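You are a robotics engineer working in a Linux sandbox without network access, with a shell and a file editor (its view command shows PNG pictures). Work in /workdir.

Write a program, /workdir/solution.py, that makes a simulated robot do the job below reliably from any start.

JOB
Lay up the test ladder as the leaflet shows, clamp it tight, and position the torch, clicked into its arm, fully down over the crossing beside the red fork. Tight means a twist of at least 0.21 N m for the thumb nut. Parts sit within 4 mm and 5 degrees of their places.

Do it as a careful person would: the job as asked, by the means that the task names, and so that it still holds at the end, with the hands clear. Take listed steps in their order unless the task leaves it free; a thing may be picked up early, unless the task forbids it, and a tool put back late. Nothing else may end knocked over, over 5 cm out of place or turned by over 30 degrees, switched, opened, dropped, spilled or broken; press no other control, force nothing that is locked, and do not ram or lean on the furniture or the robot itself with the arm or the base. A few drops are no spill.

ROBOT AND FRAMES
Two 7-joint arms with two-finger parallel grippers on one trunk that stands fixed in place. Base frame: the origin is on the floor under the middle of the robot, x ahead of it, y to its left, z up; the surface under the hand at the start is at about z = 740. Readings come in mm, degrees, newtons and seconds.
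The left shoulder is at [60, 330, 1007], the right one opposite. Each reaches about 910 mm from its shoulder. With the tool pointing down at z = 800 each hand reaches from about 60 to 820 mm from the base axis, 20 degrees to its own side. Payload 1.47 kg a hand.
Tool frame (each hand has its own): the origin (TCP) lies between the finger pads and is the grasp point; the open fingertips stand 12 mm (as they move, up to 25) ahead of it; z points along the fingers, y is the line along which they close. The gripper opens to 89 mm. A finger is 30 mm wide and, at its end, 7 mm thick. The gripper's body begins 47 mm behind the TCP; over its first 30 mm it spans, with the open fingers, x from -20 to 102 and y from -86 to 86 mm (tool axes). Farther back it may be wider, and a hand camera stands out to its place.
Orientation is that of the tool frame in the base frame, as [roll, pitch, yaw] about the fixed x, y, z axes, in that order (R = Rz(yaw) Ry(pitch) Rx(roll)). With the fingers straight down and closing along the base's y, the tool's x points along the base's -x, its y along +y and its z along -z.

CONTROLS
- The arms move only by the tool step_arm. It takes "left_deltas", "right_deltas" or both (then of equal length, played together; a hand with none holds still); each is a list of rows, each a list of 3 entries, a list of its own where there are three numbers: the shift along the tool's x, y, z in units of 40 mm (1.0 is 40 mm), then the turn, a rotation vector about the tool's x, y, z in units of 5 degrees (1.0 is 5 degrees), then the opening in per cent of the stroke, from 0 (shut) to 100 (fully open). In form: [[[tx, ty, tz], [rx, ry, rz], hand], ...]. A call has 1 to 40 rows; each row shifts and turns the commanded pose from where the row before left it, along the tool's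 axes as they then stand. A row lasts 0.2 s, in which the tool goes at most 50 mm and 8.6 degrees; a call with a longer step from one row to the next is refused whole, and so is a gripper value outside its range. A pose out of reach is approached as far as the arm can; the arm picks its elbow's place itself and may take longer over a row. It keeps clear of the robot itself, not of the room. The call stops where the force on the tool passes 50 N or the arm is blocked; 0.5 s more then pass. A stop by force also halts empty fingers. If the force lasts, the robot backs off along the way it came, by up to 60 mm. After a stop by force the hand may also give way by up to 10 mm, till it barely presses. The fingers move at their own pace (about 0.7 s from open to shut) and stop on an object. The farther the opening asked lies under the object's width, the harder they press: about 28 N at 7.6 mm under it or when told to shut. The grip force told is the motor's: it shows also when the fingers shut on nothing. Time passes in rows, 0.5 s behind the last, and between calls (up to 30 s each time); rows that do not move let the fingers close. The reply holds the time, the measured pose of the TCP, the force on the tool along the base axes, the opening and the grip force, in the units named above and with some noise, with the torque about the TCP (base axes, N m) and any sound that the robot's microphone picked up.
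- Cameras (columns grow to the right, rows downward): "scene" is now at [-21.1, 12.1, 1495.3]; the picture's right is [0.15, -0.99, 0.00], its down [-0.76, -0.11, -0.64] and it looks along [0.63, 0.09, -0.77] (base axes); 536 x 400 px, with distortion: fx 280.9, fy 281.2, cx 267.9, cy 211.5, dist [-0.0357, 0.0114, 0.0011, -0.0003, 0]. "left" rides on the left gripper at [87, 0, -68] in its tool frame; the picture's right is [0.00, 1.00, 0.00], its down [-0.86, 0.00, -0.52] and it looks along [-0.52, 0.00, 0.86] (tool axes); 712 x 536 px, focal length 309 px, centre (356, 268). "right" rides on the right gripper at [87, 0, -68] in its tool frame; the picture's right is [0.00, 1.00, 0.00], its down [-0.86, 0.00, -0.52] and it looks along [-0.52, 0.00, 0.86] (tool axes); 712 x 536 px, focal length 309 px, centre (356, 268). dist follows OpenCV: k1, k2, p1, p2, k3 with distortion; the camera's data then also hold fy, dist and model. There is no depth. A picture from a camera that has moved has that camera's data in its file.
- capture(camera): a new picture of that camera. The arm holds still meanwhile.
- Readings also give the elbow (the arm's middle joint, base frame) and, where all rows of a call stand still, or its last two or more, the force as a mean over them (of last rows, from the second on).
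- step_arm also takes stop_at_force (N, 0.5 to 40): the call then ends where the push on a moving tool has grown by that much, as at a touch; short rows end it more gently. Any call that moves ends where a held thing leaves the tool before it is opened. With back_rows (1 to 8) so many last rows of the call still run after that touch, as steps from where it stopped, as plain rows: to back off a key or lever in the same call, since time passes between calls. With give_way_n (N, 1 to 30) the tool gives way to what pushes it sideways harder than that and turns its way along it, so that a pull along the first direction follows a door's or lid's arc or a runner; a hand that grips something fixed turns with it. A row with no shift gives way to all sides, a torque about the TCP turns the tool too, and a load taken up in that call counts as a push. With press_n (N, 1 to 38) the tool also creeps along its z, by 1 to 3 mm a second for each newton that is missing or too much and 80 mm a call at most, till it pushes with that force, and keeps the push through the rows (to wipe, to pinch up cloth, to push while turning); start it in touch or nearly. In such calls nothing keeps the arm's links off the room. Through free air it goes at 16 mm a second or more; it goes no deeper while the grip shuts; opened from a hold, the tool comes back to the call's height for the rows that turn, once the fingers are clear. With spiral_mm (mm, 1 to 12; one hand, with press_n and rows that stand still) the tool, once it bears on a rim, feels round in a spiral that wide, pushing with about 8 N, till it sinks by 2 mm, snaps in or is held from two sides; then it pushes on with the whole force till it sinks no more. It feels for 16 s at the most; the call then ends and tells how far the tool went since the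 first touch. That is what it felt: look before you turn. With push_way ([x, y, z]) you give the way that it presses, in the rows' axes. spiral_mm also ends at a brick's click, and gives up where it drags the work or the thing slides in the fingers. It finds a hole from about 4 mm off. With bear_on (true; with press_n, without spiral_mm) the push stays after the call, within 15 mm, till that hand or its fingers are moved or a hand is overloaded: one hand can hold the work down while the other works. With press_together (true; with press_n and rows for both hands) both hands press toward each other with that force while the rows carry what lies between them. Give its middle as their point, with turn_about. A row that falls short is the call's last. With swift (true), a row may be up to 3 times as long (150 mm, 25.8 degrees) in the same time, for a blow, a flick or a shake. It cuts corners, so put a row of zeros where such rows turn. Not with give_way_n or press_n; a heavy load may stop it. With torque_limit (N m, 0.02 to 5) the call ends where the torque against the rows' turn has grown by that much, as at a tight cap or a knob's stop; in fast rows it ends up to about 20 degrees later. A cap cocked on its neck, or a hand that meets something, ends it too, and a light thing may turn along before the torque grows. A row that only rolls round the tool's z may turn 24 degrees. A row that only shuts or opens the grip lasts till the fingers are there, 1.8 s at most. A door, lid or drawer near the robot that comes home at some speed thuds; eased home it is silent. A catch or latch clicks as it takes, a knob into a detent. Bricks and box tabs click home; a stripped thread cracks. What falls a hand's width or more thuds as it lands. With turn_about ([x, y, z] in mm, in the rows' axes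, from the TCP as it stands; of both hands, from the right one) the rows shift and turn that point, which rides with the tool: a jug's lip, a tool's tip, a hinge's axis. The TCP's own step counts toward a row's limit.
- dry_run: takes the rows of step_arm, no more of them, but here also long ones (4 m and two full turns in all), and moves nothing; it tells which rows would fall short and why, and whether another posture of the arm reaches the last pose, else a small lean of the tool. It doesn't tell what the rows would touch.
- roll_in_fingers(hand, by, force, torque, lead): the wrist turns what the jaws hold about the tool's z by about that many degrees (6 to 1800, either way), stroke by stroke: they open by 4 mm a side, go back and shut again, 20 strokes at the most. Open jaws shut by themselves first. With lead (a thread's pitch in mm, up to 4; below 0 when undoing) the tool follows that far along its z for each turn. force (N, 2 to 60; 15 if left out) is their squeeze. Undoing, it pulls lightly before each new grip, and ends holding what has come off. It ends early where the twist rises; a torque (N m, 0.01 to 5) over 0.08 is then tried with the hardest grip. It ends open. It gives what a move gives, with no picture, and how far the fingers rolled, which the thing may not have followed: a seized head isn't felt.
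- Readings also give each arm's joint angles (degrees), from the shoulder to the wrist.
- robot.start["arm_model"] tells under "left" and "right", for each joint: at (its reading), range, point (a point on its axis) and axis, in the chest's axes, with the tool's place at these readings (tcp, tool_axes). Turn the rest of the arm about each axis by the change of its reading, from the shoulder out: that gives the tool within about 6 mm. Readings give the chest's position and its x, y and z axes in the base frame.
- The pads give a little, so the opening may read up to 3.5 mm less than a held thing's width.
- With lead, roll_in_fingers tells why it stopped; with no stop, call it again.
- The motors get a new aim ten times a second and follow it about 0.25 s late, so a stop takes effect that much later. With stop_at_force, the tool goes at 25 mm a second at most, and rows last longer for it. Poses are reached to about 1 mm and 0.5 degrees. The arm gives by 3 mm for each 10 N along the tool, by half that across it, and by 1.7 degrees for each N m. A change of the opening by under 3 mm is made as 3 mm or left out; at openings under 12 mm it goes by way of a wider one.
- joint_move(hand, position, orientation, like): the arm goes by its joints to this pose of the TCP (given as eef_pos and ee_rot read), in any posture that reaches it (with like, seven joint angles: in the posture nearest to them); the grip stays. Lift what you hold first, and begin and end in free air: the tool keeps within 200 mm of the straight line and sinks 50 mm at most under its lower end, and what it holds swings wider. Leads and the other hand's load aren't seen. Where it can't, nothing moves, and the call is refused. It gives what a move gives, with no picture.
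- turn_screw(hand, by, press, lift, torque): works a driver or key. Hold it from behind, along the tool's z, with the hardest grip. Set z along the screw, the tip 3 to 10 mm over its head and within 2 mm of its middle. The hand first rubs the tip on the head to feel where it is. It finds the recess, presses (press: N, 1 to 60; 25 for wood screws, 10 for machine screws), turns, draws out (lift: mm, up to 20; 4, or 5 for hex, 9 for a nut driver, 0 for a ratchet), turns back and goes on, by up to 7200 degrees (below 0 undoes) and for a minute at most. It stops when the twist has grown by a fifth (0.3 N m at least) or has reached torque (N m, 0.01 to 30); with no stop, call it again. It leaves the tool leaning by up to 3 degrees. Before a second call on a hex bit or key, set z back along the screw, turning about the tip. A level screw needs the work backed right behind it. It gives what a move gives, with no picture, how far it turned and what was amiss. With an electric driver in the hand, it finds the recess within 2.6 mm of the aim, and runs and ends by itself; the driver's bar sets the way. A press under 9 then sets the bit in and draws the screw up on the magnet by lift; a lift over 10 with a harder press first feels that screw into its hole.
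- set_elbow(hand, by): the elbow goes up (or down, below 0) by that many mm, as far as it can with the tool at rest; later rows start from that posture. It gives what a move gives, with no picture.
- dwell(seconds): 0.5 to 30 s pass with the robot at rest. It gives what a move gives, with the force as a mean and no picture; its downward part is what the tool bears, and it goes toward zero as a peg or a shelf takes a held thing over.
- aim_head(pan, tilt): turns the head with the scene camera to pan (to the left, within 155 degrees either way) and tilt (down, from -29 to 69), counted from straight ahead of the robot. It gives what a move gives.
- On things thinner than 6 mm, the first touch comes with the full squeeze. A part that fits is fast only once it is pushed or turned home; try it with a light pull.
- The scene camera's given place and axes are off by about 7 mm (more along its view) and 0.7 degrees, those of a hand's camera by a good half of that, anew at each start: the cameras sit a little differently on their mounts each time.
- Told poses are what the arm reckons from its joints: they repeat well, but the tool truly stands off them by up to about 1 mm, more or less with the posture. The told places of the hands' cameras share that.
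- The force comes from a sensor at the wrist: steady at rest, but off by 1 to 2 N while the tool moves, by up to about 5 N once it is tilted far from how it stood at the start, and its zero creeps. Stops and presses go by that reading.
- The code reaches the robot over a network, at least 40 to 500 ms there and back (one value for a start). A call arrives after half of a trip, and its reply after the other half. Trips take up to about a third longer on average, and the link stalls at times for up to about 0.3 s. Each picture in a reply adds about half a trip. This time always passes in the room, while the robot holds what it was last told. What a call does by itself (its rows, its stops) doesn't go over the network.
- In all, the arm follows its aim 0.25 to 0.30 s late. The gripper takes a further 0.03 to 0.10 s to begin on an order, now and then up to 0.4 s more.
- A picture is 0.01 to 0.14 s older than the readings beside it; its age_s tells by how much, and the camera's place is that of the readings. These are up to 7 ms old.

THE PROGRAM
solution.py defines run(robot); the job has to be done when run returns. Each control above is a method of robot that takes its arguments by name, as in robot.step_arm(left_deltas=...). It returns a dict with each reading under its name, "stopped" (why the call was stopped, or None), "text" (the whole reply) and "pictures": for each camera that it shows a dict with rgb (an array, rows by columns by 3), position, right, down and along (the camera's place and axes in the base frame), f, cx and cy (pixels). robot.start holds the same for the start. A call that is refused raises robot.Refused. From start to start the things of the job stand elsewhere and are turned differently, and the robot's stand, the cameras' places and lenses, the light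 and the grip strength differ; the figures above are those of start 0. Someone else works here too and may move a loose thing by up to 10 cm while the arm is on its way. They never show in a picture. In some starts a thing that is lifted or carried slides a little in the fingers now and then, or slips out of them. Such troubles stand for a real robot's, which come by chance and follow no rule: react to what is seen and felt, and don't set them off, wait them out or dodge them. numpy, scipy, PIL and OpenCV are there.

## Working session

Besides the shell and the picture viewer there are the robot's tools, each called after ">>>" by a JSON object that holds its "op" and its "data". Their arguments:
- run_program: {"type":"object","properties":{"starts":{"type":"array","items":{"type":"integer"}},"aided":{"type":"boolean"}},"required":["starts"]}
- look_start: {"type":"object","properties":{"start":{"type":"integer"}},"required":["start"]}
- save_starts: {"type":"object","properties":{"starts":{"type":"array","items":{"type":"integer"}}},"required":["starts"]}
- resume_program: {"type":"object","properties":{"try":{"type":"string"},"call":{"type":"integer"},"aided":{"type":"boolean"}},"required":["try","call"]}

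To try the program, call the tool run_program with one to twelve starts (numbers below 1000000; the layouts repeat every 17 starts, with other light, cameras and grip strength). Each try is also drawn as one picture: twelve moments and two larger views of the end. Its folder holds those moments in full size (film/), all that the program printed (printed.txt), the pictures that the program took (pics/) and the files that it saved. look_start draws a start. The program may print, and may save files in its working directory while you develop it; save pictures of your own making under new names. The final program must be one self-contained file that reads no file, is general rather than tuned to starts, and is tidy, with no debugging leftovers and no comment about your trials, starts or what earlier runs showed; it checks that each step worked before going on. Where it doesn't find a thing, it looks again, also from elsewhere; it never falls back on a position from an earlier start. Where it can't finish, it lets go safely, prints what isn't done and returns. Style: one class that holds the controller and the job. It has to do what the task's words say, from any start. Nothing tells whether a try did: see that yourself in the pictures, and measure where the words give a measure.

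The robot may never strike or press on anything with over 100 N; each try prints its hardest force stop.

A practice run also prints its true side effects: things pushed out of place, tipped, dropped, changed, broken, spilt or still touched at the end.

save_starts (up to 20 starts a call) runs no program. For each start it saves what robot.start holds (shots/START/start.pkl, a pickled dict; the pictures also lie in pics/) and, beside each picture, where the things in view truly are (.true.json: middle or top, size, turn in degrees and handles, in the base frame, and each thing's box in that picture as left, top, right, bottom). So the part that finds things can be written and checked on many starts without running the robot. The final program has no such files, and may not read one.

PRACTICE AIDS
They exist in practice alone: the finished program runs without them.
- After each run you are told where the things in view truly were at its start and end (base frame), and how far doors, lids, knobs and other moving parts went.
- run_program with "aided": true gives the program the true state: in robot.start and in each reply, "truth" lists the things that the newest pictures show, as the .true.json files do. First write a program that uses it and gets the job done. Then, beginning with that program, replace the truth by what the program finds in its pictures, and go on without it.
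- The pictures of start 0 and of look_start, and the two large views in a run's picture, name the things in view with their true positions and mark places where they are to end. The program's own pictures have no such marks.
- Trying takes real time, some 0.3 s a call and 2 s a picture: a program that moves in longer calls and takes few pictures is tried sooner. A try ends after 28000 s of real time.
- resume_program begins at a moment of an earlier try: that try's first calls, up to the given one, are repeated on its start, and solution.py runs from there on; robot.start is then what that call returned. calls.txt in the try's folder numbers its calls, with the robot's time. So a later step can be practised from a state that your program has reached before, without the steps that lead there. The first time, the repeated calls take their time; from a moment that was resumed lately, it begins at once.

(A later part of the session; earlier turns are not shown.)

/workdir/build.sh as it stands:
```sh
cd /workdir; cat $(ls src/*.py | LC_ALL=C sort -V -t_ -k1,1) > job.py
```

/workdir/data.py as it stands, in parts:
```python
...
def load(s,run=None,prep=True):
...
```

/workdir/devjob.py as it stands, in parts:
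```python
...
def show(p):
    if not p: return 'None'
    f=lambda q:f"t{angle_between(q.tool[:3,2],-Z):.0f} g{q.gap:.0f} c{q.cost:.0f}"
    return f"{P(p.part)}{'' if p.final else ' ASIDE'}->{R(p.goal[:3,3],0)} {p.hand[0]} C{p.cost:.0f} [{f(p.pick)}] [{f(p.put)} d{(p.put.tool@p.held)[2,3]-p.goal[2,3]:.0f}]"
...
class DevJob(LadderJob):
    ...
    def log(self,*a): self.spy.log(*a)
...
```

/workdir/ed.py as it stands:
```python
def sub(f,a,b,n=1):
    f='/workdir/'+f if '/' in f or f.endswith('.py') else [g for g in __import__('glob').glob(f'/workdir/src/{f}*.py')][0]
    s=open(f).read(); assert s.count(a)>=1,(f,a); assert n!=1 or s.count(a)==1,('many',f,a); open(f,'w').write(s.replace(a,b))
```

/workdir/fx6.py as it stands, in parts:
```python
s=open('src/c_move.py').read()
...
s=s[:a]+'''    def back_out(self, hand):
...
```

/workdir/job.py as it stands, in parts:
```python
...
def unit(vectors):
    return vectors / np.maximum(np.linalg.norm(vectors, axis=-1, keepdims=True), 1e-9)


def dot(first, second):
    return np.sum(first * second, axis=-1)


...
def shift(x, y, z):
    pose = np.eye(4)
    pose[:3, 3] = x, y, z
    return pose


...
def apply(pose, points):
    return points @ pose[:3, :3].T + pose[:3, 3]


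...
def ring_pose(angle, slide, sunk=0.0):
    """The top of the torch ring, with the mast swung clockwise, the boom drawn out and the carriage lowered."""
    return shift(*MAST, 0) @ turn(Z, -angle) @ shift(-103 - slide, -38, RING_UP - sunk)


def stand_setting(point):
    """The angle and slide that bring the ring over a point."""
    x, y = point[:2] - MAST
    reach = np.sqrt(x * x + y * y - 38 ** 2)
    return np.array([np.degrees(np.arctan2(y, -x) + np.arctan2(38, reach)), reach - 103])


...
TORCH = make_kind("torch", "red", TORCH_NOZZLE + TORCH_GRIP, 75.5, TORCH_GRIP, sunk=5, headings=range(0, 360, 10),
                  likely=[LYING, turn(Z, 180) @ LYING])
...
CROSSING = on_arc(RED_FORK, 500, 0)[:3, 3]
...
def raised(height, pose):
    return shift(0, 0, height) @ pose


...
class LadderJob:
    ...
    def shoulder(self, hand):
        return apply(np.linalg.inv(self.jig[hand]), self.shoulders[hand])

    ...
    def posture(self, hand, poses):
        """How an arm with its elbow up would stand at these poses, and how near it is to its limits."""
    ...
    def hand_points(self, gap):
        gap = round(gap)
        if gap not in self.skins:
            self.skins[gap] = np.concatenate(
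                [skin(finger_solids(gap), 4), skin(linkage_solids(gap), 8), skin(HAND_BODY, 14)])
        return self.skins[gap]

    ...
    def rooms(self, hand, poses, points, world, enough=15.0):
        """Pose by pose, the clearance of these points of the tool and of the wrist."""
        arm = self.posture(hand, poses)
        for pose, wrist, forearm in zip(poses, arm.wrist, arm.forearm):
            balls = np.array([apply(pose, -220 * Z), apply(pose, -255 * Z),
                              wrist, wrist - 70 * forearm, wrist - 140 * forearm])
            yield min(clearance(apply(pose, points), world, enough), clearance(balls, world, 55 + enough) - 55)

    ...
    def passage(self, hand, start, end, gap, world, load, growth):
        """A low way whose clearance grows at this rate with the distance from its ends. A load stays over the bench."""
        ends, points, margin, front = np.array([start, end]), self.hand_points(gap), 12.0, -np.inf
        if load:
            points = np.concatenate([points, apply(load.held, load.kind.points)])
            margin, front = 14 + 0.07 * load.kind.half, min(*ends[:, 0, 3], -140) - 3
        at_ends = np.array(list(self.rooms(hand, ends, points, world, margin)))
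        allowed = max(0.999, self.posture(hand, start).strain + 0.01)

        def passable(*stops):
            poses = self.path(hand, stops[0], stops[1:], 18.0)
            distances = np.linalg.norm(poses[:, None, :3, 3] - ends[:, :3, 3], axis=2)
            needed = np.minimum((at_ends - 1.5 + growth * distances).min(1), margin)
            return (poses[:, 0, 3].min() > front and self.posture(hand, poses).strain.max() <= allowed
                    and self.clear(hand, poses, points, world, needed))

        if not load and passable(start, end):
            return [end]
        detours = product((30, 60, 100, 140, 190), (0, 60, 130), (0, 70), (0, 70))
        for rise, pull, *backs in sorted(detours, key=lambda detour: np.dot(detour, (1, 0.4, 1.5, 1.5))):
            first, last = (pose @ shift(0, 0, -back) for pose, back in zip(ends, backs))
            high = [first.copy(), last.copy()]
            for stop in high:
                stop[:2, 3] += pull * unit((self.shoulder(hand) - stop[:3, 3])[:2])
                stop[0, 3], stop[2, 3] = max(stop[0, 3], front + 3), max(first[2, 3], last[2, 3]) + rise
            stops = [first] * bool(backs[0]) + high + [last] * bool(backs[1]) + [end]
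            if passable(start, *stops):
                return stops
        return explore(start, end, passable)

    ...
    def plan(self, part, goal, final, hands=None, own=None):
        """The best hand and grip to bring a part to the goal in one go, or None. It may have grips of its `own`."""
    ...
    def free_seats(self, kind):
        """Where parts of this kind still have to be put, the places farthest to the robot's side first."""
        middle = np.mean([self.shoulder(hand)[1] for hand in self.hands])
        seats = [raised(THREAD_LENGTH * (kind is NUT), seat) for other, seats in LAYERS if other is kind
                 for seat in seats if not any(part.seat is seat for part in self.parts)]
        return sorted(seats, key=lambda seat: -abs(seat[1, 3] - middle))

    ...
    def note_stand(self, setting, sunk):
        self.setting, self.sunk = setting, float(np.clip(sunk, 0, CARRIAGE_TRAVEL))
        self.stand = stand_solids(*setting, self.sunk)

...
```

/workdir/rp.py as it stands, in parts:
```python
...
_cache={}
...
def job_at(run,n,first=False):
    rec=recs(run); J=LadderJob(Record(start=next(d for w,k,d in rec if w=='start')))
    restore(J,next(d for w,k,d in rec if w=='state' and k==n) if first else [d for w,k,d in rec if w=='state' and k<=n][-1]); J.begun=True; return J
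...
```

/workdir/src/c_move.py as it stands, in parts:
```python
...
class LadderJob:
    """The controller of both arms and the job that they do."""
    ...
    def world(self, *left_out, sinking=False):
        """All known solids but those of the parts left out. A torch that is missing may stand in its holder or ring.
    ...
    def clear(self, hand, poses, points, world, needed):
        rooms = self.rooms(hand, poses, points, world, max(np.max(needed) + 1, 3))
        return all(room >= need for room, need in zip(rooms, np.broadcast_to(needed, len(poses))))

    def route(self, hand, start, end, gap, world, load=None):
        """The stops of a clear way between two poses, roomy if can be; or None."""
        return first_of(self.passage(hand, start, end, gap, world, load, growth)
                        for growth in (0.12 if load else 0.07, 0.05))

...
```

```bash
cd /workdir && cat src/h_handle.py src/i_job.py
```

```text
    # ------------------------------------------------------------ handling

    def holds(self, hand, width):
        return width - 4.5 < self.gap(hand) < width + 2.5

    def let_go(self, hand, gap):
        """Open the fingers and draw them back."""
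        self.load = None
        self.set_gap(hand, gap)
        self.feel(hand, raised(1.5, self.aim(hand)) @ shift(0, 0, -HOVER), 10)
        self.settle(hand)

    def hover(self, hand, stance):
        self.gaps[hand] = stance.gap
        self.travel(hand, raised(1.5, stance.tool) @ shift(0, 0, -HOVER), stance.tool)

    def grip(self, hand, stance, width):
        """Go in from hovering and shut the fingers on something of this width."""
        if self.feel(hand, stance.tool) < 3.5:
            self.set_gap(hand, 0)
        if self.gaps[hand] or not self.holds(hand, width):
            self.failures.append((hand, stance.tool))
            self.let_go(hand, stance.gap)
            raise RuntimeError("a grip missed")

    def approach(self, plan):
        """Measure the part from close by and hover over it; returns the plan made anew, or None."""
        hand, part, seat = plan.hand, plan.part, plan.part.seat
        views = [self.look_across(hand, part, plan.pick.tool)]
        self.hover(hand, plan.pick)
        if not self.confirm(part, views + [self.look(hand)]) or part.seat is not seat:
            return None
        anew = self.plan(part, plan.goal, plan.final, [hand], plan.own and self.improvise(part, [hand]))
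        if not anew:
            self.failures += [(hand, plan.pick.tool)] * 2
            return None
        ends = [raised(stance.lift, stance.tool) for stance in (anew.pick, anew.put)]
        if not self.route(hand, *ends, part.kind.width, self.world(part), Record(kind=part.kind, held=anew.held)):
            self.failures += [(hand, anew.pick.tool), (hand, anew.put.tool)]
            raise RuntimeError(f"there is no clear way for a {part.kind.name}")
        self.hover(hand, anew.pick)
        return anew

    def take(self, plan):
        hand, part = plan.hand, plan.part
        self.grip(hand, plan.pick, part.kind.width)
        held = plan.held.copy()
        held[[0, 2], 3] = apply(np.linalg.inv(self.pose(hand)), part.pose[:3, 3])[[0, 2]]
        self.forget(part)
        self.load = Record(part=part, kind=part.kind, held=held, plan=plan, rise=0.0, staying=False)
        if self.feel(hand, raised(plan.pick.lift, self.aim(hand)), 15) > 4:
            self.failures.append((hand, plan.pick.tool))
            raise RuntimeError(f"a {part.kind.name} is stuck")

    def set_down(self, hand, stance, pose):
        """Leave the load at this pose, and see where it has come to lie."""
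        part = self.load.part
        part.pose, part.seat = pose, seat_near(part.kind, pose, TOLERANCE)[0]
        self.parts.append(part)
        self.let_go(hand, stance.gap)
        self.check(hand, part)

    def ease_in(self, hand, kind, tool, enough):
        """Help a part that bears on the rim of its seat to find its way in, till the tool is down to this height."""
        if kind in (PIN, NUT):
            return self.spiral(hand)
        axis, force = (X, 5) if kind is TORCH else ((tool @ self.load.held)[:3, 2], 9)
        for lengthwise, sideways in WIGGLE:
            goal, above = shift(*lengthwise * axis + sideways * np.cross(Z, axis)) @ tool, raised(4, self.aim(hand))
            stops = [above, raised(above[2, 3] - goal[2, 3], goal)]
            self.play(hand, self.path(hand, self.aim(hand), stops, 4.0), stop_at_force=12)
            self.feel(hand, raised(-1, goal), force)
            if self.pose(hand)[2, 3] < enough:
                break

    def deliver(self, plan):
        """Bring the load to its goal."""
        hand, kind = plan.hand, plan.part.kind
        tool = plan.put.tool @ plan.held @ np.linalg.inv(self.load.held)
        self.travel(hand, raised(plan.put.lift, tool), plan.put.tool)
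        self.load.rise = plan.put.lift
        self.feel(hand, raised(-1, tool))
        drop = (plan.put.tool @ plan.held - plan.goal)[2, 3]
        home, entered = (tool[2, 3] + max(2.5, leeway - drop) for leeway in (kind.leeway / 2, kind.leeway))
        if plan.final and self.pose(hand)[2, 3] > home:
            self.ease_in(hand, kind, tool, home)
        if plan.final and self.pose(hand)[2, 3] > entered + 1:
            self.failures.append((hand, plan.put.tool))
            raise RuntimeError(f"a {kind.name} would not go into its seat")
        if plan.final and kind is TORCH:
            self.click_in(hand)
            self.set_down(hand, plan.put, raised(TORCH_UP - RING_UP, ring_pose(*self.setting, self.sunk)))
        else:
            self.set_down(hand, plan.put, plan.goal)

    def carry_out(self, plan):
        plan = self.approach(plan)
        if plan:
            self.take(plan)
            self.deliver(plan)

    def check(self, hand, part):
        """Measure a part that the hand has just left."""
        self.confirm(part, [self.look(hand), self.look_across(hand, part, self.pose(hand) @ shift(0, 0, HOVER))])

    def put_back(self):
        """After a setback, take the load back to where it lay, or else straight down; if it is gone, note where."""
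        load, hand, pick = self.load, self.load.plan.hand, self.load.plan.pick
        if not self.holds(hand, load.kind.width):
            self.clues.append((*apply(self.pose(hand), load.held[:3, 3])[:2], PLATE))
            self.inspected = None
            return self.let_go(hand, pick.gap)
        if not load.staying and np.linalg.norm((self.aim(hand) - pick.tool)[:2, 3]) > 5:
            load.staying = True
            if self.feel(hand, raised(load.rise, self.aim(hand)), 15) < 8:
                self.travel(hand, raised(pick.lift, pick.tool), pick.tool)
        lowest = apply(self.aim(hand) @ load.held, load.kind.points)[:, 2].min()
        self.feel(hand, raised(BENCH - lowest - 1, self.aim(hand)), 7)
        self.set_down(hand, pick, self.pose(hand) @ load.held)

    # ------------------------------------------------------------ making room

    def work_on(self, parts, planner):
        """Carry out what the planner finds for these parts. Failing that, look for them anew, and then make room."""
        plan, doubted, self.doubted = planner(), self.doubted, False
        if plan:
            self.carry_out(plan)
        elif doubted:
            self.make_room(parts, planner)
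        else:
            self.doubted = True
            for part in parts:
                self.lose(part)

    def make_room(self, parts, planner):
        """Move what is in the way of these parts, or get them out into the open, by the gentlest means that will do."""
        def plucking(kinds=(PIN, NUT)):
            return first_of(self.plan_pluck(part) for part in parts if part.kind in kinds)

        def nudging(**manner):
            return first_of(self.plan_nudge(part, **manner) for part in parts + blockers)

        blockers = self.blockers(parts, planner)
        plan = (first_of(map(self.plan_aside, blockers)) or self.swing_aside(planner) or nudging(gripping=True)
                or plucking() or self.swing_aside(plucking) or nudging(gripping=False)
                or plucking(BENT) or nudging(gripping=False, anywhere=True))
        if not plan:
            raise RuntimeError(f"a {parts[0].kind.name} cannot be moved")
        if hasattr(plan, "way"):
            self.nudge(plan)
        else:
            self.carry_out(plan)

    def blockers(self, parts, planner):
        """The loose parts near these without which the planner would find a way: each alone, or else all together."""
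        def helps(*others):
            origins = [other.pose for other in others]
            for other in others:
                other.pose = raised(-500, other.pose)
            plan = planner()
            for other, origin in zip(others, origins):
                other.pose = origin
            return plan

        def looms(other):
            points = apply(other.pose, other.kind.points)
            reach = 80 + points[:, 2].max() - BENCH
            return (other.seat is None and not any(other is part for part in parts)
                    and clearance(points, solids, reach) < reach)

        solids = bundle([solid for part in parts for solid in placed(part.pose, part.kind.solids)])
        near = list(filter(looms, self.parts))
        return list(filter(helps, near)) or (near if len(near) > 1 and helps(*near) else [])

    def swing_aside(self, planner):
        """Set the stand so that the planner finds a way, and return that; None if no setting helps."""
        before = self.setting
        for setting in SPARE_SETTINGS:
            self.note_stand(setting, self.sunk)
            helps = planner()
            self.note_stand(before, self.sunk)
            if helps:
                self.set_stand(setting, 4)
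                return planner()
        return None

    def nudge(self, plan):
        """Slide a part along the bench; it is looked for afterwards."""
        hand, part = plan.hand, plan.part
        self.hover(hand, plan)
        self.failures.append((hand, plan.tool))
        part.pose = shift(*plan.way / 2) @ part.pose
        self.lose(part)
        if plan.gap:
            self.grip(hand, plan, part.kind.width)
            self.feel(hand, shift(*plan.way + 1.5 * Z) @ self.aim(hand), 12)
        elif self.feel(hand, raised(-5, plan.tool), 3) < 15:
            poses = self.path(hand, self.aim(hand), [shift(*plan.way) @ self.aim(hand)], 4.0)
            self.play(hand, poses, press_n=9 if part.kind in BENT else 4, push_way=self.down(hand))
            self.aims[hand] = self.told_pose(hand)
            self.feel(hand, raised(4, self.aim(hand)), 10)
        self.let_go(hand, plan.gap)

    # ------------------------------------------------------------ clamping

    def tighten(self, nut):
        """Screw down a nut that sits on its stud."""
        world, best = self.world(nut), None
        pose = shift(*nut.seat[:2, 3], nut.pose[2, 3])
        for hand, spin in product(self.hands, SPINS):
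            tool = pose @ spin @ NUT.grips[0]
            strokes = np.array([raised(height, tool) @ turn(Z, angle)
                                for height, angle in product((0, HOVER), range(-60, 61, 15))])
            cost = (60 * self.posture(hand, strokes).strain.max() + 5 * (hand in self.parked)
                    - min(self.rooms(hand, strokes, apply(shift(0, 0, -12), self.hand_points(NUT.gaps[0])), world)))
            if not best or cost < best.cost:
                best = Record(cost=cost, hand=hand, tool=tool, gap=NUT.gaps[0])
        hand, stopped = best.hand, None
        self.hover(hand, best)
        self.grip(hand, best, NUT.width)
        while not stopped and self.pose(hand)[2, 3] > best.tool[2, 3] - 11:
            stopped = self.call("roll_in_fingers", hand=hand, by=1800, lead=THREAD_PITCH, torque=NUT_TORQUE)
        self.aims[hand] = self.told_pose(hand)
        nut.pose = raised(self.pose(hand)[2, 3] - best.tool[2, 3], pose)
        self.let_go(hand, NUT.gaps[0])
        self.check(hand, nut)
        if "twist" not in (stopped or "") or nut.seat is None or nut.pose[2, 3] > nut.seat[2, 3] + 5:
            raise RuntimeError("a nut did not come tight")
        self.tight.append(nut.seat)

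    # ------------------------------------------------------------ the torch and its stand

    def note_stand(self, setting, sunk):
        self.setting, self.sunk = setting, float(np.clip(sunk, 0, CARRIAGE_TRAVEL))
        self.stand = stand_solids(*setting, self.sunk)

    def ring_offset(self, setting):
        """How far the ring is from where this setting would bring it."""
        return np.linalg.norm((ring_pose(*setting) - ring_pose(*self.setting))[:3, 3])

    def drag(self, setting, torch=None):
        """Swing the mast and slide the boom, by the ring or by the torch in it, which is pressed home if need be."""
        width, height = (TORCH.width, 46) if torch else (RING_WIDTH, -12)
        before, best, points = self.setting, None, self.hand_points(width + 17)
        count = int(max(abs(setting - before) / (3, 6))) + 2
        rings = np.array([ring_pose(*between, self.sunk) for between in np.linspace(before, setting, count)])
        worlds = []
        for end in (setting, before):
            self.note_stand(end, self.sunk)
            worlds.append(self.world(torch, sinking=bool(torch)))
        for hand, flip, lean in product(self.hands, (0, 180), both_ways(15, 30)):
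            tools = (rings @ shift(0, 0, height) @ turn(Y, 180 + lean) @ turn(Z, flip)
                     @ shift(0, 0, 6 - fingertip(width)))
            arm = self.posture(hand, np.concatenate([tools, tools @ shift(0, 0, -HOVER)]))
            room = min(min(self.rooms(hand, tool, points, world)) for tool, world in zip(tools[[-1, 0], None], worlds))
            cost = 60 * arm.strain.max() + 0.3 * abs(lean) + 99 * (room < 2 or np.ptp(arm.roll) > 180)
            cost += self.taboo(hand, tools[0])
            if not best or cost < best.cost:
                best = Record(cost=cost, hand=hand, tool=tools[0], tools=tools, gap=width + 17)
        hand = best.hand
        self.hover(hand, best)
        self.grip(hand, best, width)
        stopped = self.play(hand, np.array([*best.tools[1:], best.tools[-1]]))
        if torch and not (self.clicked and self.sunk > CARRIAGE_TRAVEL - 2):
            self.press_home(hand)
        self.steer(hand, best.tools[-1])
        self.note_stand(stand_setting((self.pose(hand) @ np.linalg.inv(best.tool) @ rings[0])[:3, 3]), self.sunk)
        if torch:
            torch.pose = raised(TORCH_UP - RING_UP, ring_pose(*self.setting, self.sunk))
        self.let_go(hand, best.gap)
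        if torch:
            self.check(hand, torch)
        if stopped:
            raise RuntimeError(f"the stand would not move: {stopped}")

    def set_stand(self, setting, within=1.5):
        """Bring the empty ring to this setting."""
        for _ in range(5):
            place = [ring_pose(*self.setting, self.sunk)[:3, 3]]
            views = self.survey(place)
            if not (self.measure_ring(views) or self.measure_ring(self.survey(place, views))):
                raise RuntimeError("the torch ring was not found")
            if self.ring_offset(setting) < within:
                return
            self.drag(setting)
        raise RuntimeError("the stand could not be set")

    def click_in(self, hand):
        """Click the torch into the ring in which it stands, and lower it over the crossing."""
        here, self.load.staying = self.pose(hand), True
        self.press_home(hand)
        self.steer(hand, shift(*CROSSING - ring_pose(*self.setting)[:3, 3]) @ here)
        self.note_stand(stand_setting((ring_pose(*self.setting) + self.pose(hand) - here)[:3, 3]), self.sunk)

    def press_home(self, hand):
        """Press on the torch till the carriage is at its stop, and harder if it hasn't clicked yet."""
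        self.feel(hand, raised(min(0, self.sunk + 4 - CARRIAGE_TRAVEL), self.aim(hand)), 17)
        for force in (18, 26, 34):
            self.play(hand, self.path(hand, self.aim(hand), [raised(-22, self.aim(hand))], 0.6), stop_at_force=force)
            if self.clicked:
                break
        self.note_stand(self.setting, CARRIAGE_TRAVEL)

    # ------------------------------------------------------------ the job

    def take_stock(self):
        """Find the jig, calibrate the cameras on it, and find the stand and the parts."""
        for hand in HANDS:
            self.raise_elbow(hand)
        self.find_jig()
        views = self.survey(SURVEY_PLACES, self.calibrate_hands())
        self.measure_ring(views)
        self.find_leaflet(views)
        self.detect(views)
        self.begun = True

    def advance(self, kind):
        """Make one move toward seating the parts of this kind. What lies in the ladder's way goes first."""
        astray = self.astray(kind)
        loose = [part for part in self.parts if part.kind is kind and part.seat is None and (kind is PIN or not astray)]
        if astray or loose:
            self.work_on(astray or loose, lambda: self.next_plan(kind, astray, loose))
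        else:
            self.search_bench(kind)

    def torch(self):
        return next((part for part in self.parts if part.kind is TORCH), None)

    def torch_is_set(self):
        """Whether the torch was heard to click and is seen fully down over the crossing."""
        torch = self.torch()
        if not (torch and self.clicked):
            return False
        offset = torch.pose[:3, 3] - (*CROSSING[:2], TORCH_UP - CARRIAGE_TRAVEL)
        return np.linalg.norm(offset[:2]) < 2 and offset[2] < 3

    def mount_torch(self):
        """Make one move toward setting the torch."""
        torch, setting = self.torch(), stand_setting(CROSSING)
        if not torch:
            return self.search_bench(TORCH)
        if in_ring(torch):
            self.note_stand(stand_setting(torch.pose[:3, 3]), TORCH_UP - torch.pose[2, 3])
            return self.drag(setting, torch)
        self.clicked = False
        self.set_stand(setting)
        goal = ring_pose(*self.setting, self.sunk)
        self.work_on([torch], lambda: self.plan(torch, goal, True) or self.plan_aside(torch, [goal]))

    def slack_nuts(self):
        return [part for part in self.parts if part.kind is NUT and not any(part.seat is seat for seat in self.tight)]

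    def undone(self):
        """What the job still needs, in words."""
        needs = [f"{len(self.free_seats(kind))} x {kind.name} not in place"
                 for kind, _ in LAYERS if self.free_seats(kind)]
        return needs + ["nuts not tight"] * (len(self.tight) < 2) + ["torch not set"] * (not self.torch_is_set())

    def step(self):
        """Do the next thing that the job needs."""
        kind = next((kind for kind, _ in LAYERS if self.free_seats(kind)), None)
        if not self.begun:
            self.take_stock()
        elif self.load:
            self.put_back()
        elif self.clues:
            self.search_near()
        elif (kind or self.slack_nuts()) and self.ring_offset(HOME_SETTING) > 20:
            self.set_stand(HOME_SETTING, 10)
        elif kind in (STRAP, NUT) and self.inspected is not kind:
            self.inspect()
            self.inspected = kind
        elif kind:
            self.advance(kind)
        elif self.slack_nuts():
            self.tighten(self.slack_nuts()[0])
        else:
            self.mount_torch()

    def attempt(self, action, *arguments):
        """Do something, and get over it if it fails."""
        try:
            action(*arguments)
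        except (RuntimeError, self.robot.Refused) as trouble:
            print("Setback:", trouble)
            self.aims = {hand: self.told_pose(hand) for hand in HANDS}
            self.patience -= 1

    def run(self):
        for _ in range(MOST_STEPS):
            if self.undone() and self.patience > 0:
                self.attempt(self.step)
                for hand in HANDS:
                    if self.twisted(hand) and not self.load:
                        self.attempt(self.park, hand)
        for _ in range(3):
            if self.load:
                self.attempt(self.put_back)
        for hand in HANDS:
            self.attempt(self.park, hand)
        print("Not done: " + "; ".join(self.undone()) if self.undone() else "The job is done.")


def run(robot):
    LadderJob(robot).run()
```

```bash
cd /workdir && ls -t *.py | head -50 && cat seq.py && ls runs | tail -14 && ls runs/043_start203 && cat runs/043_start203/printed.txt && nproc
```

```text
slips.py
seq.py
job_v3.py
solution.py
job.py
job_v2.py
t45.py
fx8.py
t44.py
fx7.py
t36.py
t43.py
fx6.py
t37.py
devjob.py
fx5.py
t42.py
fx4.py
t41.py
t40.py
t39.py
t38.py
fx3.py
fx2.py
job_old.py
fx1.py
t33.py
t32.py
t31.py
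t30.py
endshots.py
job_v1.py
solution_dev.py
lint.py
tidy1.py
t35.py
t34.py
rp.py
t29.py
t7.py
t28.py
t27.py
t26.py
t25.py
t24.py
t23.py
t22.py
t21.py
t20.py
t9.py
import sys,json,glob,os,numpy as np
run=sys.argv[1]; a,b=int(sys.argv[2]),int(sys.argv[3]); o=np.array([float(sys.argv[4]),float(sys.argv[5]),0])
calls=[l.split() for l in open(f'runs/{run}/calls.txt')]
pics=sorted((f for f in glob.glob(f'runs/{run}/pics/*.json') if not os.path.basename(f).startswith('000_')),key=lambda f:int(os.path.basename(f).split('_')[0]))
k=0; line=''
for c in calls:
    n=int(c[0])
    if c[3]=='capture':
        f=pics[k]; k+=1
        if a<=n<=b:
            d=json.load(open(f)); p=np.array(d['position'])-o; al=np.array(d['along']); t=p+al*(760-p[2])/al[2]
            print(line); line=''; print(n,c[1],os.path.basename(f)[:-5],'cam',p.round().astype(int),'at',t[:2].round().astype(int),end=' | ')
    elif a<=n<=b: line+=f'{c[3][:2]}{c[1]} '
print(line)
041_start173
042_start148
043_start200
043_start201
043_start202
043_start203
043_start204
043_start205
043_start206
043_start207
043_start208
043_start209
043_start210
043_start211
calls.txt
film
film.png
pics
printed.txt
solution.py
Setback: the right hand has no clear way
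Setback: the right hand has no clear way
Setback: the left hand was stopped: stopped in row 12 (left hand): the arm was blocked (forearm on something outside); the commanded pose is now the measured one
The job is done.
2
```

```bash
cd /workdir && cat t45.py; echo ------; cat t44.py | head -60; echo -----; cat t43.py | head -60; echo ----; head -c 1500 rp.py
```

```text
from rp import *
import rp,re,time
for run in sorted(os.listdir('runs')):
    if not re.match(r'03[237]_',run): continue
    rp._cache.clear()
    L=[l for l in open(f'runs/{run}/log.txt') if 'PLAN torch' in l and 'ASIDE' not in l]
    if not L: continue
    n=int(L[0][1:].split()[0]); J=job_at(run,n); torch=J.torch()
    if not torch: continue
    J.note_stand(stand_setting(CROSSING),0); goal=ring_pose(*J.setting,0); t=time.time()
    p=J.plan(torch,goal,True) or J.plan_aside(torch,[goal])
    old=L[0].strip().split('] ',1)[1]; new=show(p)
    if re.findall(r't\d+',old)!=re.findall(r't\d+',new): print(run,old[-42:],'=>',new.replace('.0',''),round(time.time()-t,1))
    if p and p.final:
        w=bundle(stand_solids(*J.setting,40)[:3]); 
        r=[round(min(J.rooms(p.hand,raised(-40,p.put.tool@shift(0,0,-b))[None],J.hand_points(44),w,40))) for b in (0,20,45)]
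        if min(r)<30 or p.put.tool[2,2]>-0.8: print(run,new[-44:],R(p.put.tool[:3,2],2),r)
------
from rp import *
J=job_at('040_start125',675,1); hand='right'; tool=J.pose(hand); print(R(tool[:3,3]),R(tool[:3,2],2),R(tool[:3,0],2),J.setting,J.sunk)
J.parts=[p for p in J.parts if p.kind is not TORCH]
for sunk in (0,40):
  st=stand_solids(*J.setting,sunk)
  for back in (0,12,28,45):
    t=raised(40-sunk,tool)@shift(0,0,-back)
    print(sunk,back,[round(min(J.rooms(hand,t[None],J.hand_points(44 if back else 28),bundle([s]),40))) for s in st],round(min(J.rooms(hand,t[None],J.hand_points(44),bundle(J.fixtures+J.loose_solids()),40))))
-----
from rp import *
J=job_at('037_start135',681,1); hand='right'
start, points, world = J.aim(hand), J.hand_points(J.gap(hand)), J.world()
a=J.posture(hand,start); print(a.strain,np.linalg.norm(a.wrist-J.shoulder('left')))
goals = np.array([shift(x, y, 35) @ start for x, y in product(both_ways(20, 45), repeat=2)])
for g in goals[np.argsort(J.posture(hand, goals).strain)]:
    print(R((g-start)[:2,3]),round(float(J.posture(hand,g).strain),2),round(min(J.rooms(hand,J.path(hand,start,[g],5.0),points,world)),1),end=' | ')
----
"""Replay of recorded runs."""
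from devjob import *
import json, glob
from PIL import Image
np.set_printoptions(suppress=True,linewidth=200,precision=2)
_cache={}
def recs(run):
    if run not in _cache: _cache[run]=records(run)
    return _cache[run]
def job_at(run,n,first=False):
    rec=recs(run); J=LadderJob(Record(start=next(d for w,k,d in rec if w=='start')))
    restore(J,next(d for w,k,d in rec if w=='state' and k==n) if first else [d for w,k,d in rec if w=='state' and k<=n][-1]); J.begun=True; return J
def view_at(J,run,n):
    d=next(d for w,k,d in recs(run) if w=='view' and k==n)
    if run+'p' not in _cache: _cache[run+'p']=[(f,json.load(open(f))) for f in sorted(glob.glob(f'/workdir/runs/{run}/pics/*.json'),key=lambda f:int(os.path.basename(f).split('_')[0])) if '/000_' not in f]
    order=[k for w,k,e in recs(run) if w=='view'].index(n); cam=apply(d['tool'],CAMERA)
    i=min(range(len(_cache[run+'p'])),key=lambda i:abs(i-order)+1000*(np.linalg.norm(_cache[run+'p'][i][1]['position']-cam)>12))
    f,pic=_cache[run+'p'][i]; pic=dict(pic); assert np.linalg.norm(pic['position']-cam)<12
    pic['rgb']=np.array(Image.open(f[:-4]+'png').convert('RGB'))
    v=make_view(pic); v.hand,v.gap,v.tool,v.truth,v.n,v.load=d['hand'],d['gap'],d['tool'],d['truth'],n,d['load']
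    return J.prepare(v)
def truths(J,v):
    L=v.truth['things'] if isinstance(v.truth,dict) else (v.truth or [])
    return [dict(t,c=apply(np.linalg.inv(J.jig[v.hand]),np.array(t['centre'],float)),kind=TN.get
```

```bash
cd /workdir && python3 -c "
import pickle,json,numpy as np
d=pickle.load(open('shots/0/start.pkl','rb'))
for h in ('left','right'):
    m=d['arm_model'][h]
    print(h)
    for k,v in m.items(): print(k, np.round(np.array(v),2).tolist())
"
```

```text
left
at [32.67, -5.72, -2.92, 113.99, -0.31, 71.73, -150.15]
range [[-175.0, 175.0], [-116.0, 118.0], [-175.0, 175.0], [-3.0, 181.0], [-175.0, 175.0], [-95.0, 178.0], [-175.0, 175.0]]
point [[60.0, 330.0, 0.0], [60.0, 330.0, 0.0], [35.4, 345.8, 291.5], [80.8, 319.9, 296.8], [384.1, 146.2, 262.9], [384.1, 146.2, 262.9], [450.0, 108.4, 165.9]]
axis [[0.0, 0.0, -1.0], [0.54, 0.84, 0.0], [0.08, -0.05, -1.0], [0.5, 0.87, -0.01], [-0.82, 0.47, 0.31], [0.5, 0.87, 0.0], [0.0, -0.0, 1.0]]Traceback (most recent call last):
    return bound(*args, **kwds)
numpy._core._exceptions._UFuncOutputCastingError: Cannot cast ufunc 'multiply' output from dtype('float64') to dtype('bool') with casting rule 'same_kind'

During handling of the above exception, another exception occurred:

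Traceback (most recent call last):
  File "<string>", line 7, in <module>
    for k,v in m.items(): print(k, np.round(np.array(v),2).tolist())
                                   ~~~~~~~~^^^^^^^^^^^^^^^
numpy._core._exceptions._UFuncOutputCastingError: Cannot cast ufunc 'multiply' output from dtype('float64') to dtype('bool') with casting rule 'same_kind'
```

```bash
cd /workdir && python3 -c "
import pickle,json,numpy as np
d=pickle.load(open('shots/0/start.pkl','rb'))
for h in ('left','right'):
    m=d['arm_model'][h]
    print(h)
    for k,v in m.items(): print(k, v)
"; ls runs/043_start203/film; python3 -c "
from PIL import Image
print(Image.open('/workdir/runs/043_start203/film.png').size)"
```

```text
left
at [32.67, -5.72, -2.92, 113.99, -0.31, 71.73, -150.15]
range [[-175.0, 175.0], [-116.0, 118.0], [-175.0, 175.0], [-3.0, 181.0], [-175.0, 175.0], [-95.0, 178.0], [-175.0, 175.0]]
point [[60.0, 330.0, 0.0], [60.0, 330.0, 0.0], [35.4, 345.8, 291.5], [80.8, 319.9, 296.8], [384.1, 146.2, 262.9], [384.1, 146.2, 262.9], [450.0, 108.4, 165.9]]
axis [[0.0, 0.0, -1.0], [0.5398, 0.8418, 0.0], [0.0839, -0.0538, -0.995], [0.4964, 0.8681, -0.0051], [-0.8235, 0.4727, 0.3136], [0.4979, 0.8673, 0.0001], [0.0001, -0.0001, 1.0]]
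slides [False, False, False, False, False, False, False]
tcp [450.0, 108.4, 16.1]
tool_axes [[-1.0, 0.0001, 0.0001], [0.0001, 1.0, 0.0001], [-0.0001, 0.0001, -1.0]]
right
at [77.56, -37.82, -41.61, 115.26, -24.2, 94.31, -139.45]
range [[-175.0, 175.0], [-116.0, 118.0], [-175.0, 175.0], [-3.0, 181.0], [-175.0, 175.0], [-95.0, 178.0], [-175.0, 175.0]]
point [[60.0, -330.0, 0.0], [60.0, -330.0, 0.0], [21.3, -505.4, 231.5], [62.0, -482.7, 255.5], [338.0, -288.4, 352.6], [338.0, -288.4, 352.6], [396.1, -239.1, 255.8]]
axis [[0.0, 0.0, 1.0], [-0.9765, 0.2154, 0.0], [-0.1321, -0.5988, 0.79], [-0.6171, 0.6734, 0.4072], [0.7579, 0.6477, 0.0775], [-0.6496, 0.7603, -0.0016], [0.0028, 0.0002, -1.0]]
slides [False, False, False, False, False, False, False]
tcp [396.5, -239.0, 106.0]
tool_axes [[-1.0, 0.0007, -0.0028], [0.0007, 1.0, 0.0002], [0.0028, 0.0002, -1.0]]
00_0s.png
01_47s.png
02_86s.png
03_166s.png
04_234s.png
05_331s.png
06_460s.png
07_641s.png
08_843s.png
09_1060s.png
10_1244s.png
11_1479s.png
(1280, 1000)
```

```bash
cd /workdir && python3 - <<'E'
from ed import sub
sub('c_', '''        """Pose by pose, the clearance of these points of the tool and of the wrist."""
        arm = self.posture(hand, poses)
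        for pose, wrist, forearm in zip(poses, arm.wrist, arm.forearm):
            balls = np.array([apply(pose, -220 * Z), apply(pose, -255 * Z),
                              wrist, wrist - 70 * forearm, wrist - 140 * forearm])
''','''        """Pose by pose, the clearance of these points of the tool and of the wrist, which bulges to one side."""
        arm = self.posture(hand, poses)
        bulges = (45 if hand == "left" else -45) * unit(np.cross(arm.forearm, poses[:, :3, 2]))
        for pose, wrist, forearm, bulge in zip(poses, arm.wrist, arm.forearm, bulges):
            balls = np.array([apply(pose, -220 * Z), apply(pose, -255 * Z), wrist, wrist - 70 * forearm,
                              wrist - 140 * forearm, wrist + bulge, wrist + bulge - 70 * forearm])
''')
sub('c_', '''        ends, points, margin, front = np.array([start, end]), self.hand_points(gap), 12.0, -np.inf
        if load:
            points = np.concatenate([points, apply(load.held, load.kind.points)])
            margin, front = 14 + 0.07 * load.kind.half, min(*ends[:, 0, 3], -140) - 3
''','''        ends, points, margin, fronts = np.array([start, end]), self.hand_points(gap), 12.0, np.full(2, -np.inf)
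        if load:
            points = np.concatenate([points, apply(load.held, load.kind.points)])
            margin, fronts = 14 + 0.07 * load.kind.half, np.minimum(ends[:, 0, 3], -140)
''')
sub('c_', '''poses[:, 0, 3].min() > front and''','''poses[:, 0, 3].min() > fronts.min() - 3 and''')
sub('c_', '''        detours = product((30, 60, 100, 140, 190), (0, 60, 130), (0, 70), (0, 70))
        for rise, pull, *backs in sorted(detours, key=lambda detour: np.dot(detour, (1, 0.4, 1.5, 1.5))):
            first, last = (pose @ shift(0, 0, -back) for pose, back in zip(ends, backs))
            high = [first.copy(), last.copy()]
            for stop in high:
                stop[:2, 3] += pull * unit((self.shoulder(hand) - stop[:3, 3])[:2])
                stop[0, 3], stop[2, 3] = max(stop[0, 3], front + 3), max(first[2, 3], last[2, 3]) + rise
''','''        detours = product((30, 45, 60, 80, 100, 140, 190), product((0, 60, 130), repeat=2), product((0, 70), repeat=2))
        for rise, pulls, backs in sorted(detours, key=lambda way: way[0] + 0.25 * sum(way[1]) + 1.5 * sum(way[2])):
            first, last = (pose @ shift(0, 0, -back) for pose, back in zip(ends, backs))
            high = [first.copy(), last.copy()]
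            for stop, pull, front in zip(high, pulls, fronts):
                stop[:2, 3] += pull * unit((self.shoulder(hand) - stop[:3, 3])[:2])
                stop[0, 3], stop[2, 3] = max(stop[0, 3], front), max(first[2, 3], last[2, 3]) + rise
''')
E
sh build.sh; python3 lint.py; awk 'length>120' job.py; sed -n 1,200p devjob.py | head -120; grep -m8 PLAN runs/041_start173/log.txt
```

```text
unused method __init__
unused fn run
2195 lines
[]
"""Development subclass: logs everything, keeps states for resuming."""
from dev import *
import os, gc
KN={k.name:k for k,_ in STOCK}
TN={'locating pin':PIN,'thumb nut':NUT,'ladder rung':RUNG,'long curved bar':LONG_BAR,'short curved bar':SHORT_BAR,'clamp strap':STRAP,'tacking torch':TORCH}
SEATS=[s for _,ss in LAYERS for s in ss]
def R(a,n=1): return np.round(np.asarray(a,float),n).tolist()
def mid(kind,pose):
    q=kind.points; return apply(pose,(q.min(0)+q.max(0))/2)
def P(part): return f"{part.kind.name}{R(part.pose[:3,3],0)}z{R(part.pose[:3,2],2)}{'S' if part.seat is not None else ''}"
def show(p):
    if not p: return 'None'
    f=lambda q:f"t{angle_between(q.tool[:3,2],-Z):.0f} g{q.gap:.0f} c{q.cost:.0f}"
    return f"{P(p.part)}{'' if p.final else ' ASIDE'}->{R(p.goal[:3,3],0)} {p.hand[0]} C{p.cost:.0f} [{f(p.pick)}] [{f(p.put)} d{(p.put.tool@p.held)[2,3]-p.goal[2,3]:.0f}]"
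SKIP=('evidence','undone','patience','robot','fixtures','skins','parts','tight','inspected','load','spy','meta')
def state(J):
    d={k:v for k,v in vars(J).items() if k not in SKIP}
    d['readings']={k:v for k,v in J.readings.items() if k not in('pictures','truth')}
    idx=lambda s:next((i for i,t in enumerate(SEATS) if t is s),None)
    d['_parts']=[({k:v for k,v in vars(p).items() if k not in('kind','seat')},p.kind.name,idx(p.seat)) for p in J.parts]
    d['_tight']=[idx(s) for s in J.tight]; d['_inspected']=getattr(J.inspected,'name',None)
    return d
def restore(J,d):
    vars(J).update({k:v for k,v in d.items() if k[0]!='_'})
    J.parts=[Record(**r,kind=KN[n],seat=None if i is None else SEATS[i]) for r,n,i in d['_parts']]
    J.tight=[SEATS[i] for i in d['_tight']]; J.inspected=KN.get(d['_inspected'])
def records(run):
    out=[]
    with open(f'/workdir/runs/{run}/meta.pkl','rb') as f:
        while True:
            try: out.append(pickle.load(f))
            except (EOFError,pickle.UnpicklingError): return out
class DevJob(LadderJob):
    resumed=False
    def __init__(self,spy):
        self.spy=spy; self.meta=open('meta.pkl','wb'); super().__init__(spy)
        self.keep('start',{k:v for k,v in spy.start.items() if k!='pictures'})
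    def keep(self,what,d): pickle.dump((what,self.spy.n,d),self.meta); self.meta.flush()
    def log(self,*a): self.spy.log(*a)
    def true(self,kind,pose,hand=None):
        T=self.spy.truth; L=T['things'] if isinstance(T,dict) else (T or [])
        inv=np.linalg.inv(self.jig[hand or self.spy.hand]); c=mid(kind,pose)
        C=[(apply(inv,np.array(t['centre'],float))-c,t) for t in L if TN.get(t['name']) is kind]
        if not C: return ''
        d,t=min(C,key=lambda x:np.linalg.norm(x[0])); return f"true-own {R(d)} tilt {t.get('tilt')} yaw {t.get('yaw')}"
    def look(self,hand):
        v=super().look(hand); self.spy.hand=hand; v.n=self.spy.n
        self.keep('view',dict(hand=hand,gap=v.gap,tool=v.tool,truth=self.spy.truth,load=self.load and (self.load.kind.name,self.load.held))); return v
    def calibrate(self,h,v,r):
        x=super().calibrate(h,v,r); self.log('cal',h,len(v),round(x,2),R(self.jig[h][:3,3]),R(turn_vector(self.jig[h]),2),R(self.mounts[h][:3,3]),R(turn_vector(self.mounts[h]),2)); return x
    def measure_ring(self,views):
        ok=super().measure_ring(views); self.log('ring',ok,R(self.setting),R(self.sunk),R(ring_pose(*self.setting)[:2,3])); return ok
    def route(self,*a,**k):
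        t=time.process_time(); s=super().route(*a,**k); t=time.process_time()-t
        if t>1.5 or not s: self.log('route',a[0],R(a[1][:3,3],0),R(a[2][:3,3],0),f'{t:.1f}s',s and len(s))
        return s
    def detect(self,views):
        old=list(self.parts); super().detect(views)
        self.log('detect',len(views),'views:',*[P(p)+f'{p.score:.2f}' for p in self.parts if not any(p is o for o in old)],'missing',{k.name:self.missing(k) for k,_ in STOCK if self.missing(k)})
    def measure(self,views,guesses,*l):
        self.spy.last=super().measure(views,guesses,*l); return self.spy.last
    def reconsider(self,*a):
        self.spy.last=super().reconsider(*a); return self.spy.last
    def back_out(self,hand):
        a=self.pose(hand); super().back_out(hand); self.log('BACKED OUT',R(a[:3,3],0),R(self.pose(hand)[:3,3],0))
    def confirm(self,part,views,*a,**k):
        before=part.pose; self.spy.last=Record(score=9,pose=before); ok=super().confirm(part,views,*a,**k); f=self.spy.last
        self.log('confirm' if ok else 'NOT CONFIRMED',P(part),f'sc {f.score:.2f} moved {misplacement(part.kind,before,f.pose):.1f}',[v and v.n for v in views],self.true(part.kind,f.pose)); return ok
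    def step(self):
        gc.collect(); self.keep('state',state(self)); self.log('STEP'); return super().step()
    def carry_out(self,plan):
        self.log('PLAN',show(plan)); return super().carry_out(plan)
    def take(self,plan):
        super().take(plan); self.log('took',show(plan),'gap',self.gap(plan.hand))
    def travel(self,hand,*a):
        super().travel(hand,*a)
        if self.load and self.spy.peek:
            v=self.look(hand); L=self.load; self.log('in hand',self.true(L.kind,self.pose(hand)@L.held),'gap',self.gap(hand),'x',R(self.pose(hand)[:3,0],2))
    def feel(self,hand,goal,*a):
        h=super().feel(hand,goal,*a)
        if h>2.5: self.log('felt short',round(h,1),'at',R(self.pose(hand)[:3,3],0),'F',self.readings[hand+'_ft_force'])
        return h
    def ease_in(self,*a):
        h=self.pose(a[0])[2,3]-a[2][2,3]; super().ease_in(*a); self.log('EASED',round(h,1),'->',round(self.pose(a[0])[2,3]-a[2][2,3],1))
    def steer(self,hand,goal):
        a=self.pose(hand); super().steer(hand,goal); self.log('steered',R(a[:3,3]),'->',R(self.pose(hand)[:3,3]),'goal',R(goal[:2,3]),'aim',R(self.aim(hand)[:3,3]),self.readings[hand+'_ft_force'])
    def drag(self,*a):
        self.log('DRAG from',R(self.setting),R(a[0]),len(a)); super().drag(*a); self.log('dragged',R(self.setting))
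    def improvise(self,*a):
        r=super().improvise(*a); self.log('IMPROVISE',P(a[0]),bool(r)); return r
    def lose(self,part):
        self.log('lose',P(part)); super().lose(part)
    def nudge(self,p):
        self.log('NUDGE',P(p.part),'gap',p.gap,'way',R(p.way,0),p.hand,R(p.tool[:3,3],0),R(p.tool[:3,2],2)); super().nudge(p)
    def tighten(self,nut):
        self.log('TIGHTEN',P(nut)); super().tighten(nut)
    def attempt(self,action,*a):
        def logged(*a):
            try: action(*a)
            except (RuntimeError,self.robot.Refused) as e:
                self.log('SETBACK',e,'<',*[f.name for f in traceback.extract_tb(e.__traceback__)[::-1][:5]]); raise
        return super().attempt(logged,*a)
def main(robot,resume=None,peek=True,cls=DevJob,setbacks=12,until=None,steps=150):
    job.MOST_STEPS=steps
    job.MOST_SETBACKS=setbacks
    spy=Spy(robot); spy.peek=peek; spy.hand='left'
    if resume:
        rec=records(resume[0]); spy.start=next(d for w,n,d in rec if w=='start'); spy.n=resume[1]
    J=cls(spy)
    if until: J.undone=lambda:["x"]*bool(J.free_seats(KN[until]))
    if resume:
        restore(J,next(d for w,n,d in rec if w=='state' and n==resume[1])); J.begun=True
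    try: J.run()
    except Exception:
        spy.log(traceback.format_exc()); print('CRASH',traceback.format_exc()[-300:])
    J.keep('state',state(J)); spy.log('END',[P(p) for p in J.parts if p.seat is None])
[65 t=75 cpu=28] PLAN nut[28.0, 61.0, 768.0]z[0.0, 0.0, 1.0] ASIDE->[116.0, -440.0, 748.0] l C63 [t0 g42 c12] [t0 g39 c1 d0]
[86 t=127 cpu=30] PLAN nut[-22.0, -36.0, 768.0]z[-0.0, -0.0, 1.0] ASIDE->[68.0, -500.0, 748.0] l C50 [t0 g42 c0] [t0 g39 c0 d0]
[106 t=156 cpu=32] PLAN pin[103.0, 18.0, 763.0]z[0.0, -0.0, 1.0]->[-0.0, 115.0, 767.0] l C2 [t0 g26 c0] [t0 g24 c2 d0]
[126 t=186 cpu=33] PLAN pin[175.0, 95.0, 763.0]z[0.0, -0.0, 1.0]->[-58.0, 101.0, 767.0] l C12 [t12 g26 c3] [t12 g24 c8 d0]
[146 t=212 cpu=36] PLAN pin[156.0, -223.0, 763.0]z[0.0, -0.0, 1.0]->[-58.0, -101.0, 767.0] l C15 [t0 g26 c8] [t0 g24 c1 d0]
[166 t=251 cpu=40] PLAN pin[110.0, -120.0, 758.0]z[0.75, -0.0, 0.67]->[-0.0, -115.0, 767.0] l C69 [t13 g26 c12] [t54 g24 c47 d7]
[178 t=271 cpu=43] PLAN pin[111.0, -120.0, 757.0]z[0.72, 0.0, 0.69]->[-0.0, -115.0, 767.0] l C98 [t8 g26 c44] [t54 g24 c48 d7]
[190 t=290 cpu=46] PLAN pin[110.0, -120.0, 757.0]z[0.72, 0.0, 0.69]->[-0.0, -115.0, 767.0] l C127 [t8 g26 c73] [t54 g24 c48 d7]
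```

```bash
cd /workdir && cat > t46.py <<'E'
from rp import *
import rp,re,time,sys,job_v3
old_rooms=job_v3.LadderJob.rooms
runs=[r for r in sorted(os.listdir('runs')) if re.match(r'041_|037_',r)][int(sys.argv[1])::2]
t0=time.time()
for run in runs:
    rp._cache.clear(); N=0
    for l in open(f'runs/{run}/log.txt'):
        if ' PLAN ' not in l: continue
        n=int(l[1:].split()[0]); m=re.search(r'PLAN ([a-z ]+)\[([^\]]+)\].*->\[([^\]]+)\] (\w) C(\d+)',l)
        if 'ASIDE' in l: continue
        J=job_at(run,n); pos=np.array(eval(m[2])); goal=np.array(eval(m[3]))
        ps=[p for p in J.parts if p.kind.name==m[1] and np.linalg.norm(p.pose[:3,3]-pos)<3]
        if not ps: continue
        part=ps[0]
        if part.kind is TORCH:
            J.note_stand(stand_setting(CROSSING),0); g=ring_pose(*J.setting,0)
        else:
            g=min(J.free_seats(part.kind),key=lambda s:np.linalg.norm(s[:3,3]-goal))
        p=J.plan(part,g,True); N+=1
        if not p or p.cost>int(m[5])+8:
            J.rooms=lambda *a,**k:old_rooms(J,*a,**k); q=J.plan(part,g,True); del J.rooms
            if q and (not p or p.cost>q.cost+3): print(run,n,show(q),'=>',show(p)[-50:],flush=True)
        if p:
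            ends=[raised(s.lift,s.tool) for s in (p.pick,p.put)]; t=time.time()
            r=J.route(p.hand,*ends,part.kind.width,J.world(part),Record(kind=part.kind,held=p.held))
            if not r or time.time()-t>5: print(run,n,'route',bool(r),round(time.time()-t,1),show(p),flush=True)
    print(run,N,'done',round(time.time()-t0),flush=True)
E
(timeout 420 python3 t46.py 0 > /tmp/a0.txt 2>&1 &); timeout 420 python3 t46.py 1 > /tmp/a1.txt 2>&1; sleep 5; cat /tmp/a0.txt /tmp/a1.txt | sed 's/\.0\b//g'
```

```text
037_start105 175 route True 5 pin[156, -224, 763]z[-0, 0, 1]->[-58, -101, 767] l C11 [t0 g26 c4] [t0 g24 c1 d0]
037_start105 205 route True 10.1 pin[174, -232, 766]z[0.02, -0, 1]->[-58, -101, 767] l C28 [t11 g26 c5] [t12 g24 c12 d0]
037_start105 284 pin[54, -540, 748]z[0.71, 0.7, 0.02]->[-0, -115, 767] l C55 [t53 g26 c32] [t36 g24 c14 d4] => None
037_start105 60 done 41
037_start112 17 done 52
037_start114 17 done 60
037_start116 18 done 73
037_start125 22 done 91
037_start135 18 done 109
041_start141 17 done 123
041_start143 23 done 149
041_start145 17 done 163
041_start148 25 done 170
041_start150 17 done 184
041_start156 147 route True 5.1 pin[156, -225, 763]z[0, 0, 1]->[-58, -101, 767] l C11 [t0 g26 c3] [t0 g24 c1 d0]
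037_start111 19 done 16
037_start113 18 done 30
037_start115 20 done 51
037_start122 23 done 67
037_start128 17 done 80
037_start139 17 done 90
041_start142 21 done 106
041_start144 18 done 121
041_start147 17 done 129
041_start149 17 done 151
041_start152 19 done 174
041_start173 19 done 188
```

```bash
cd /workdir && cp job.py job_v4.py && cp job.py solution.py && python3 -c "import solution"
```

```text
(no output)
```

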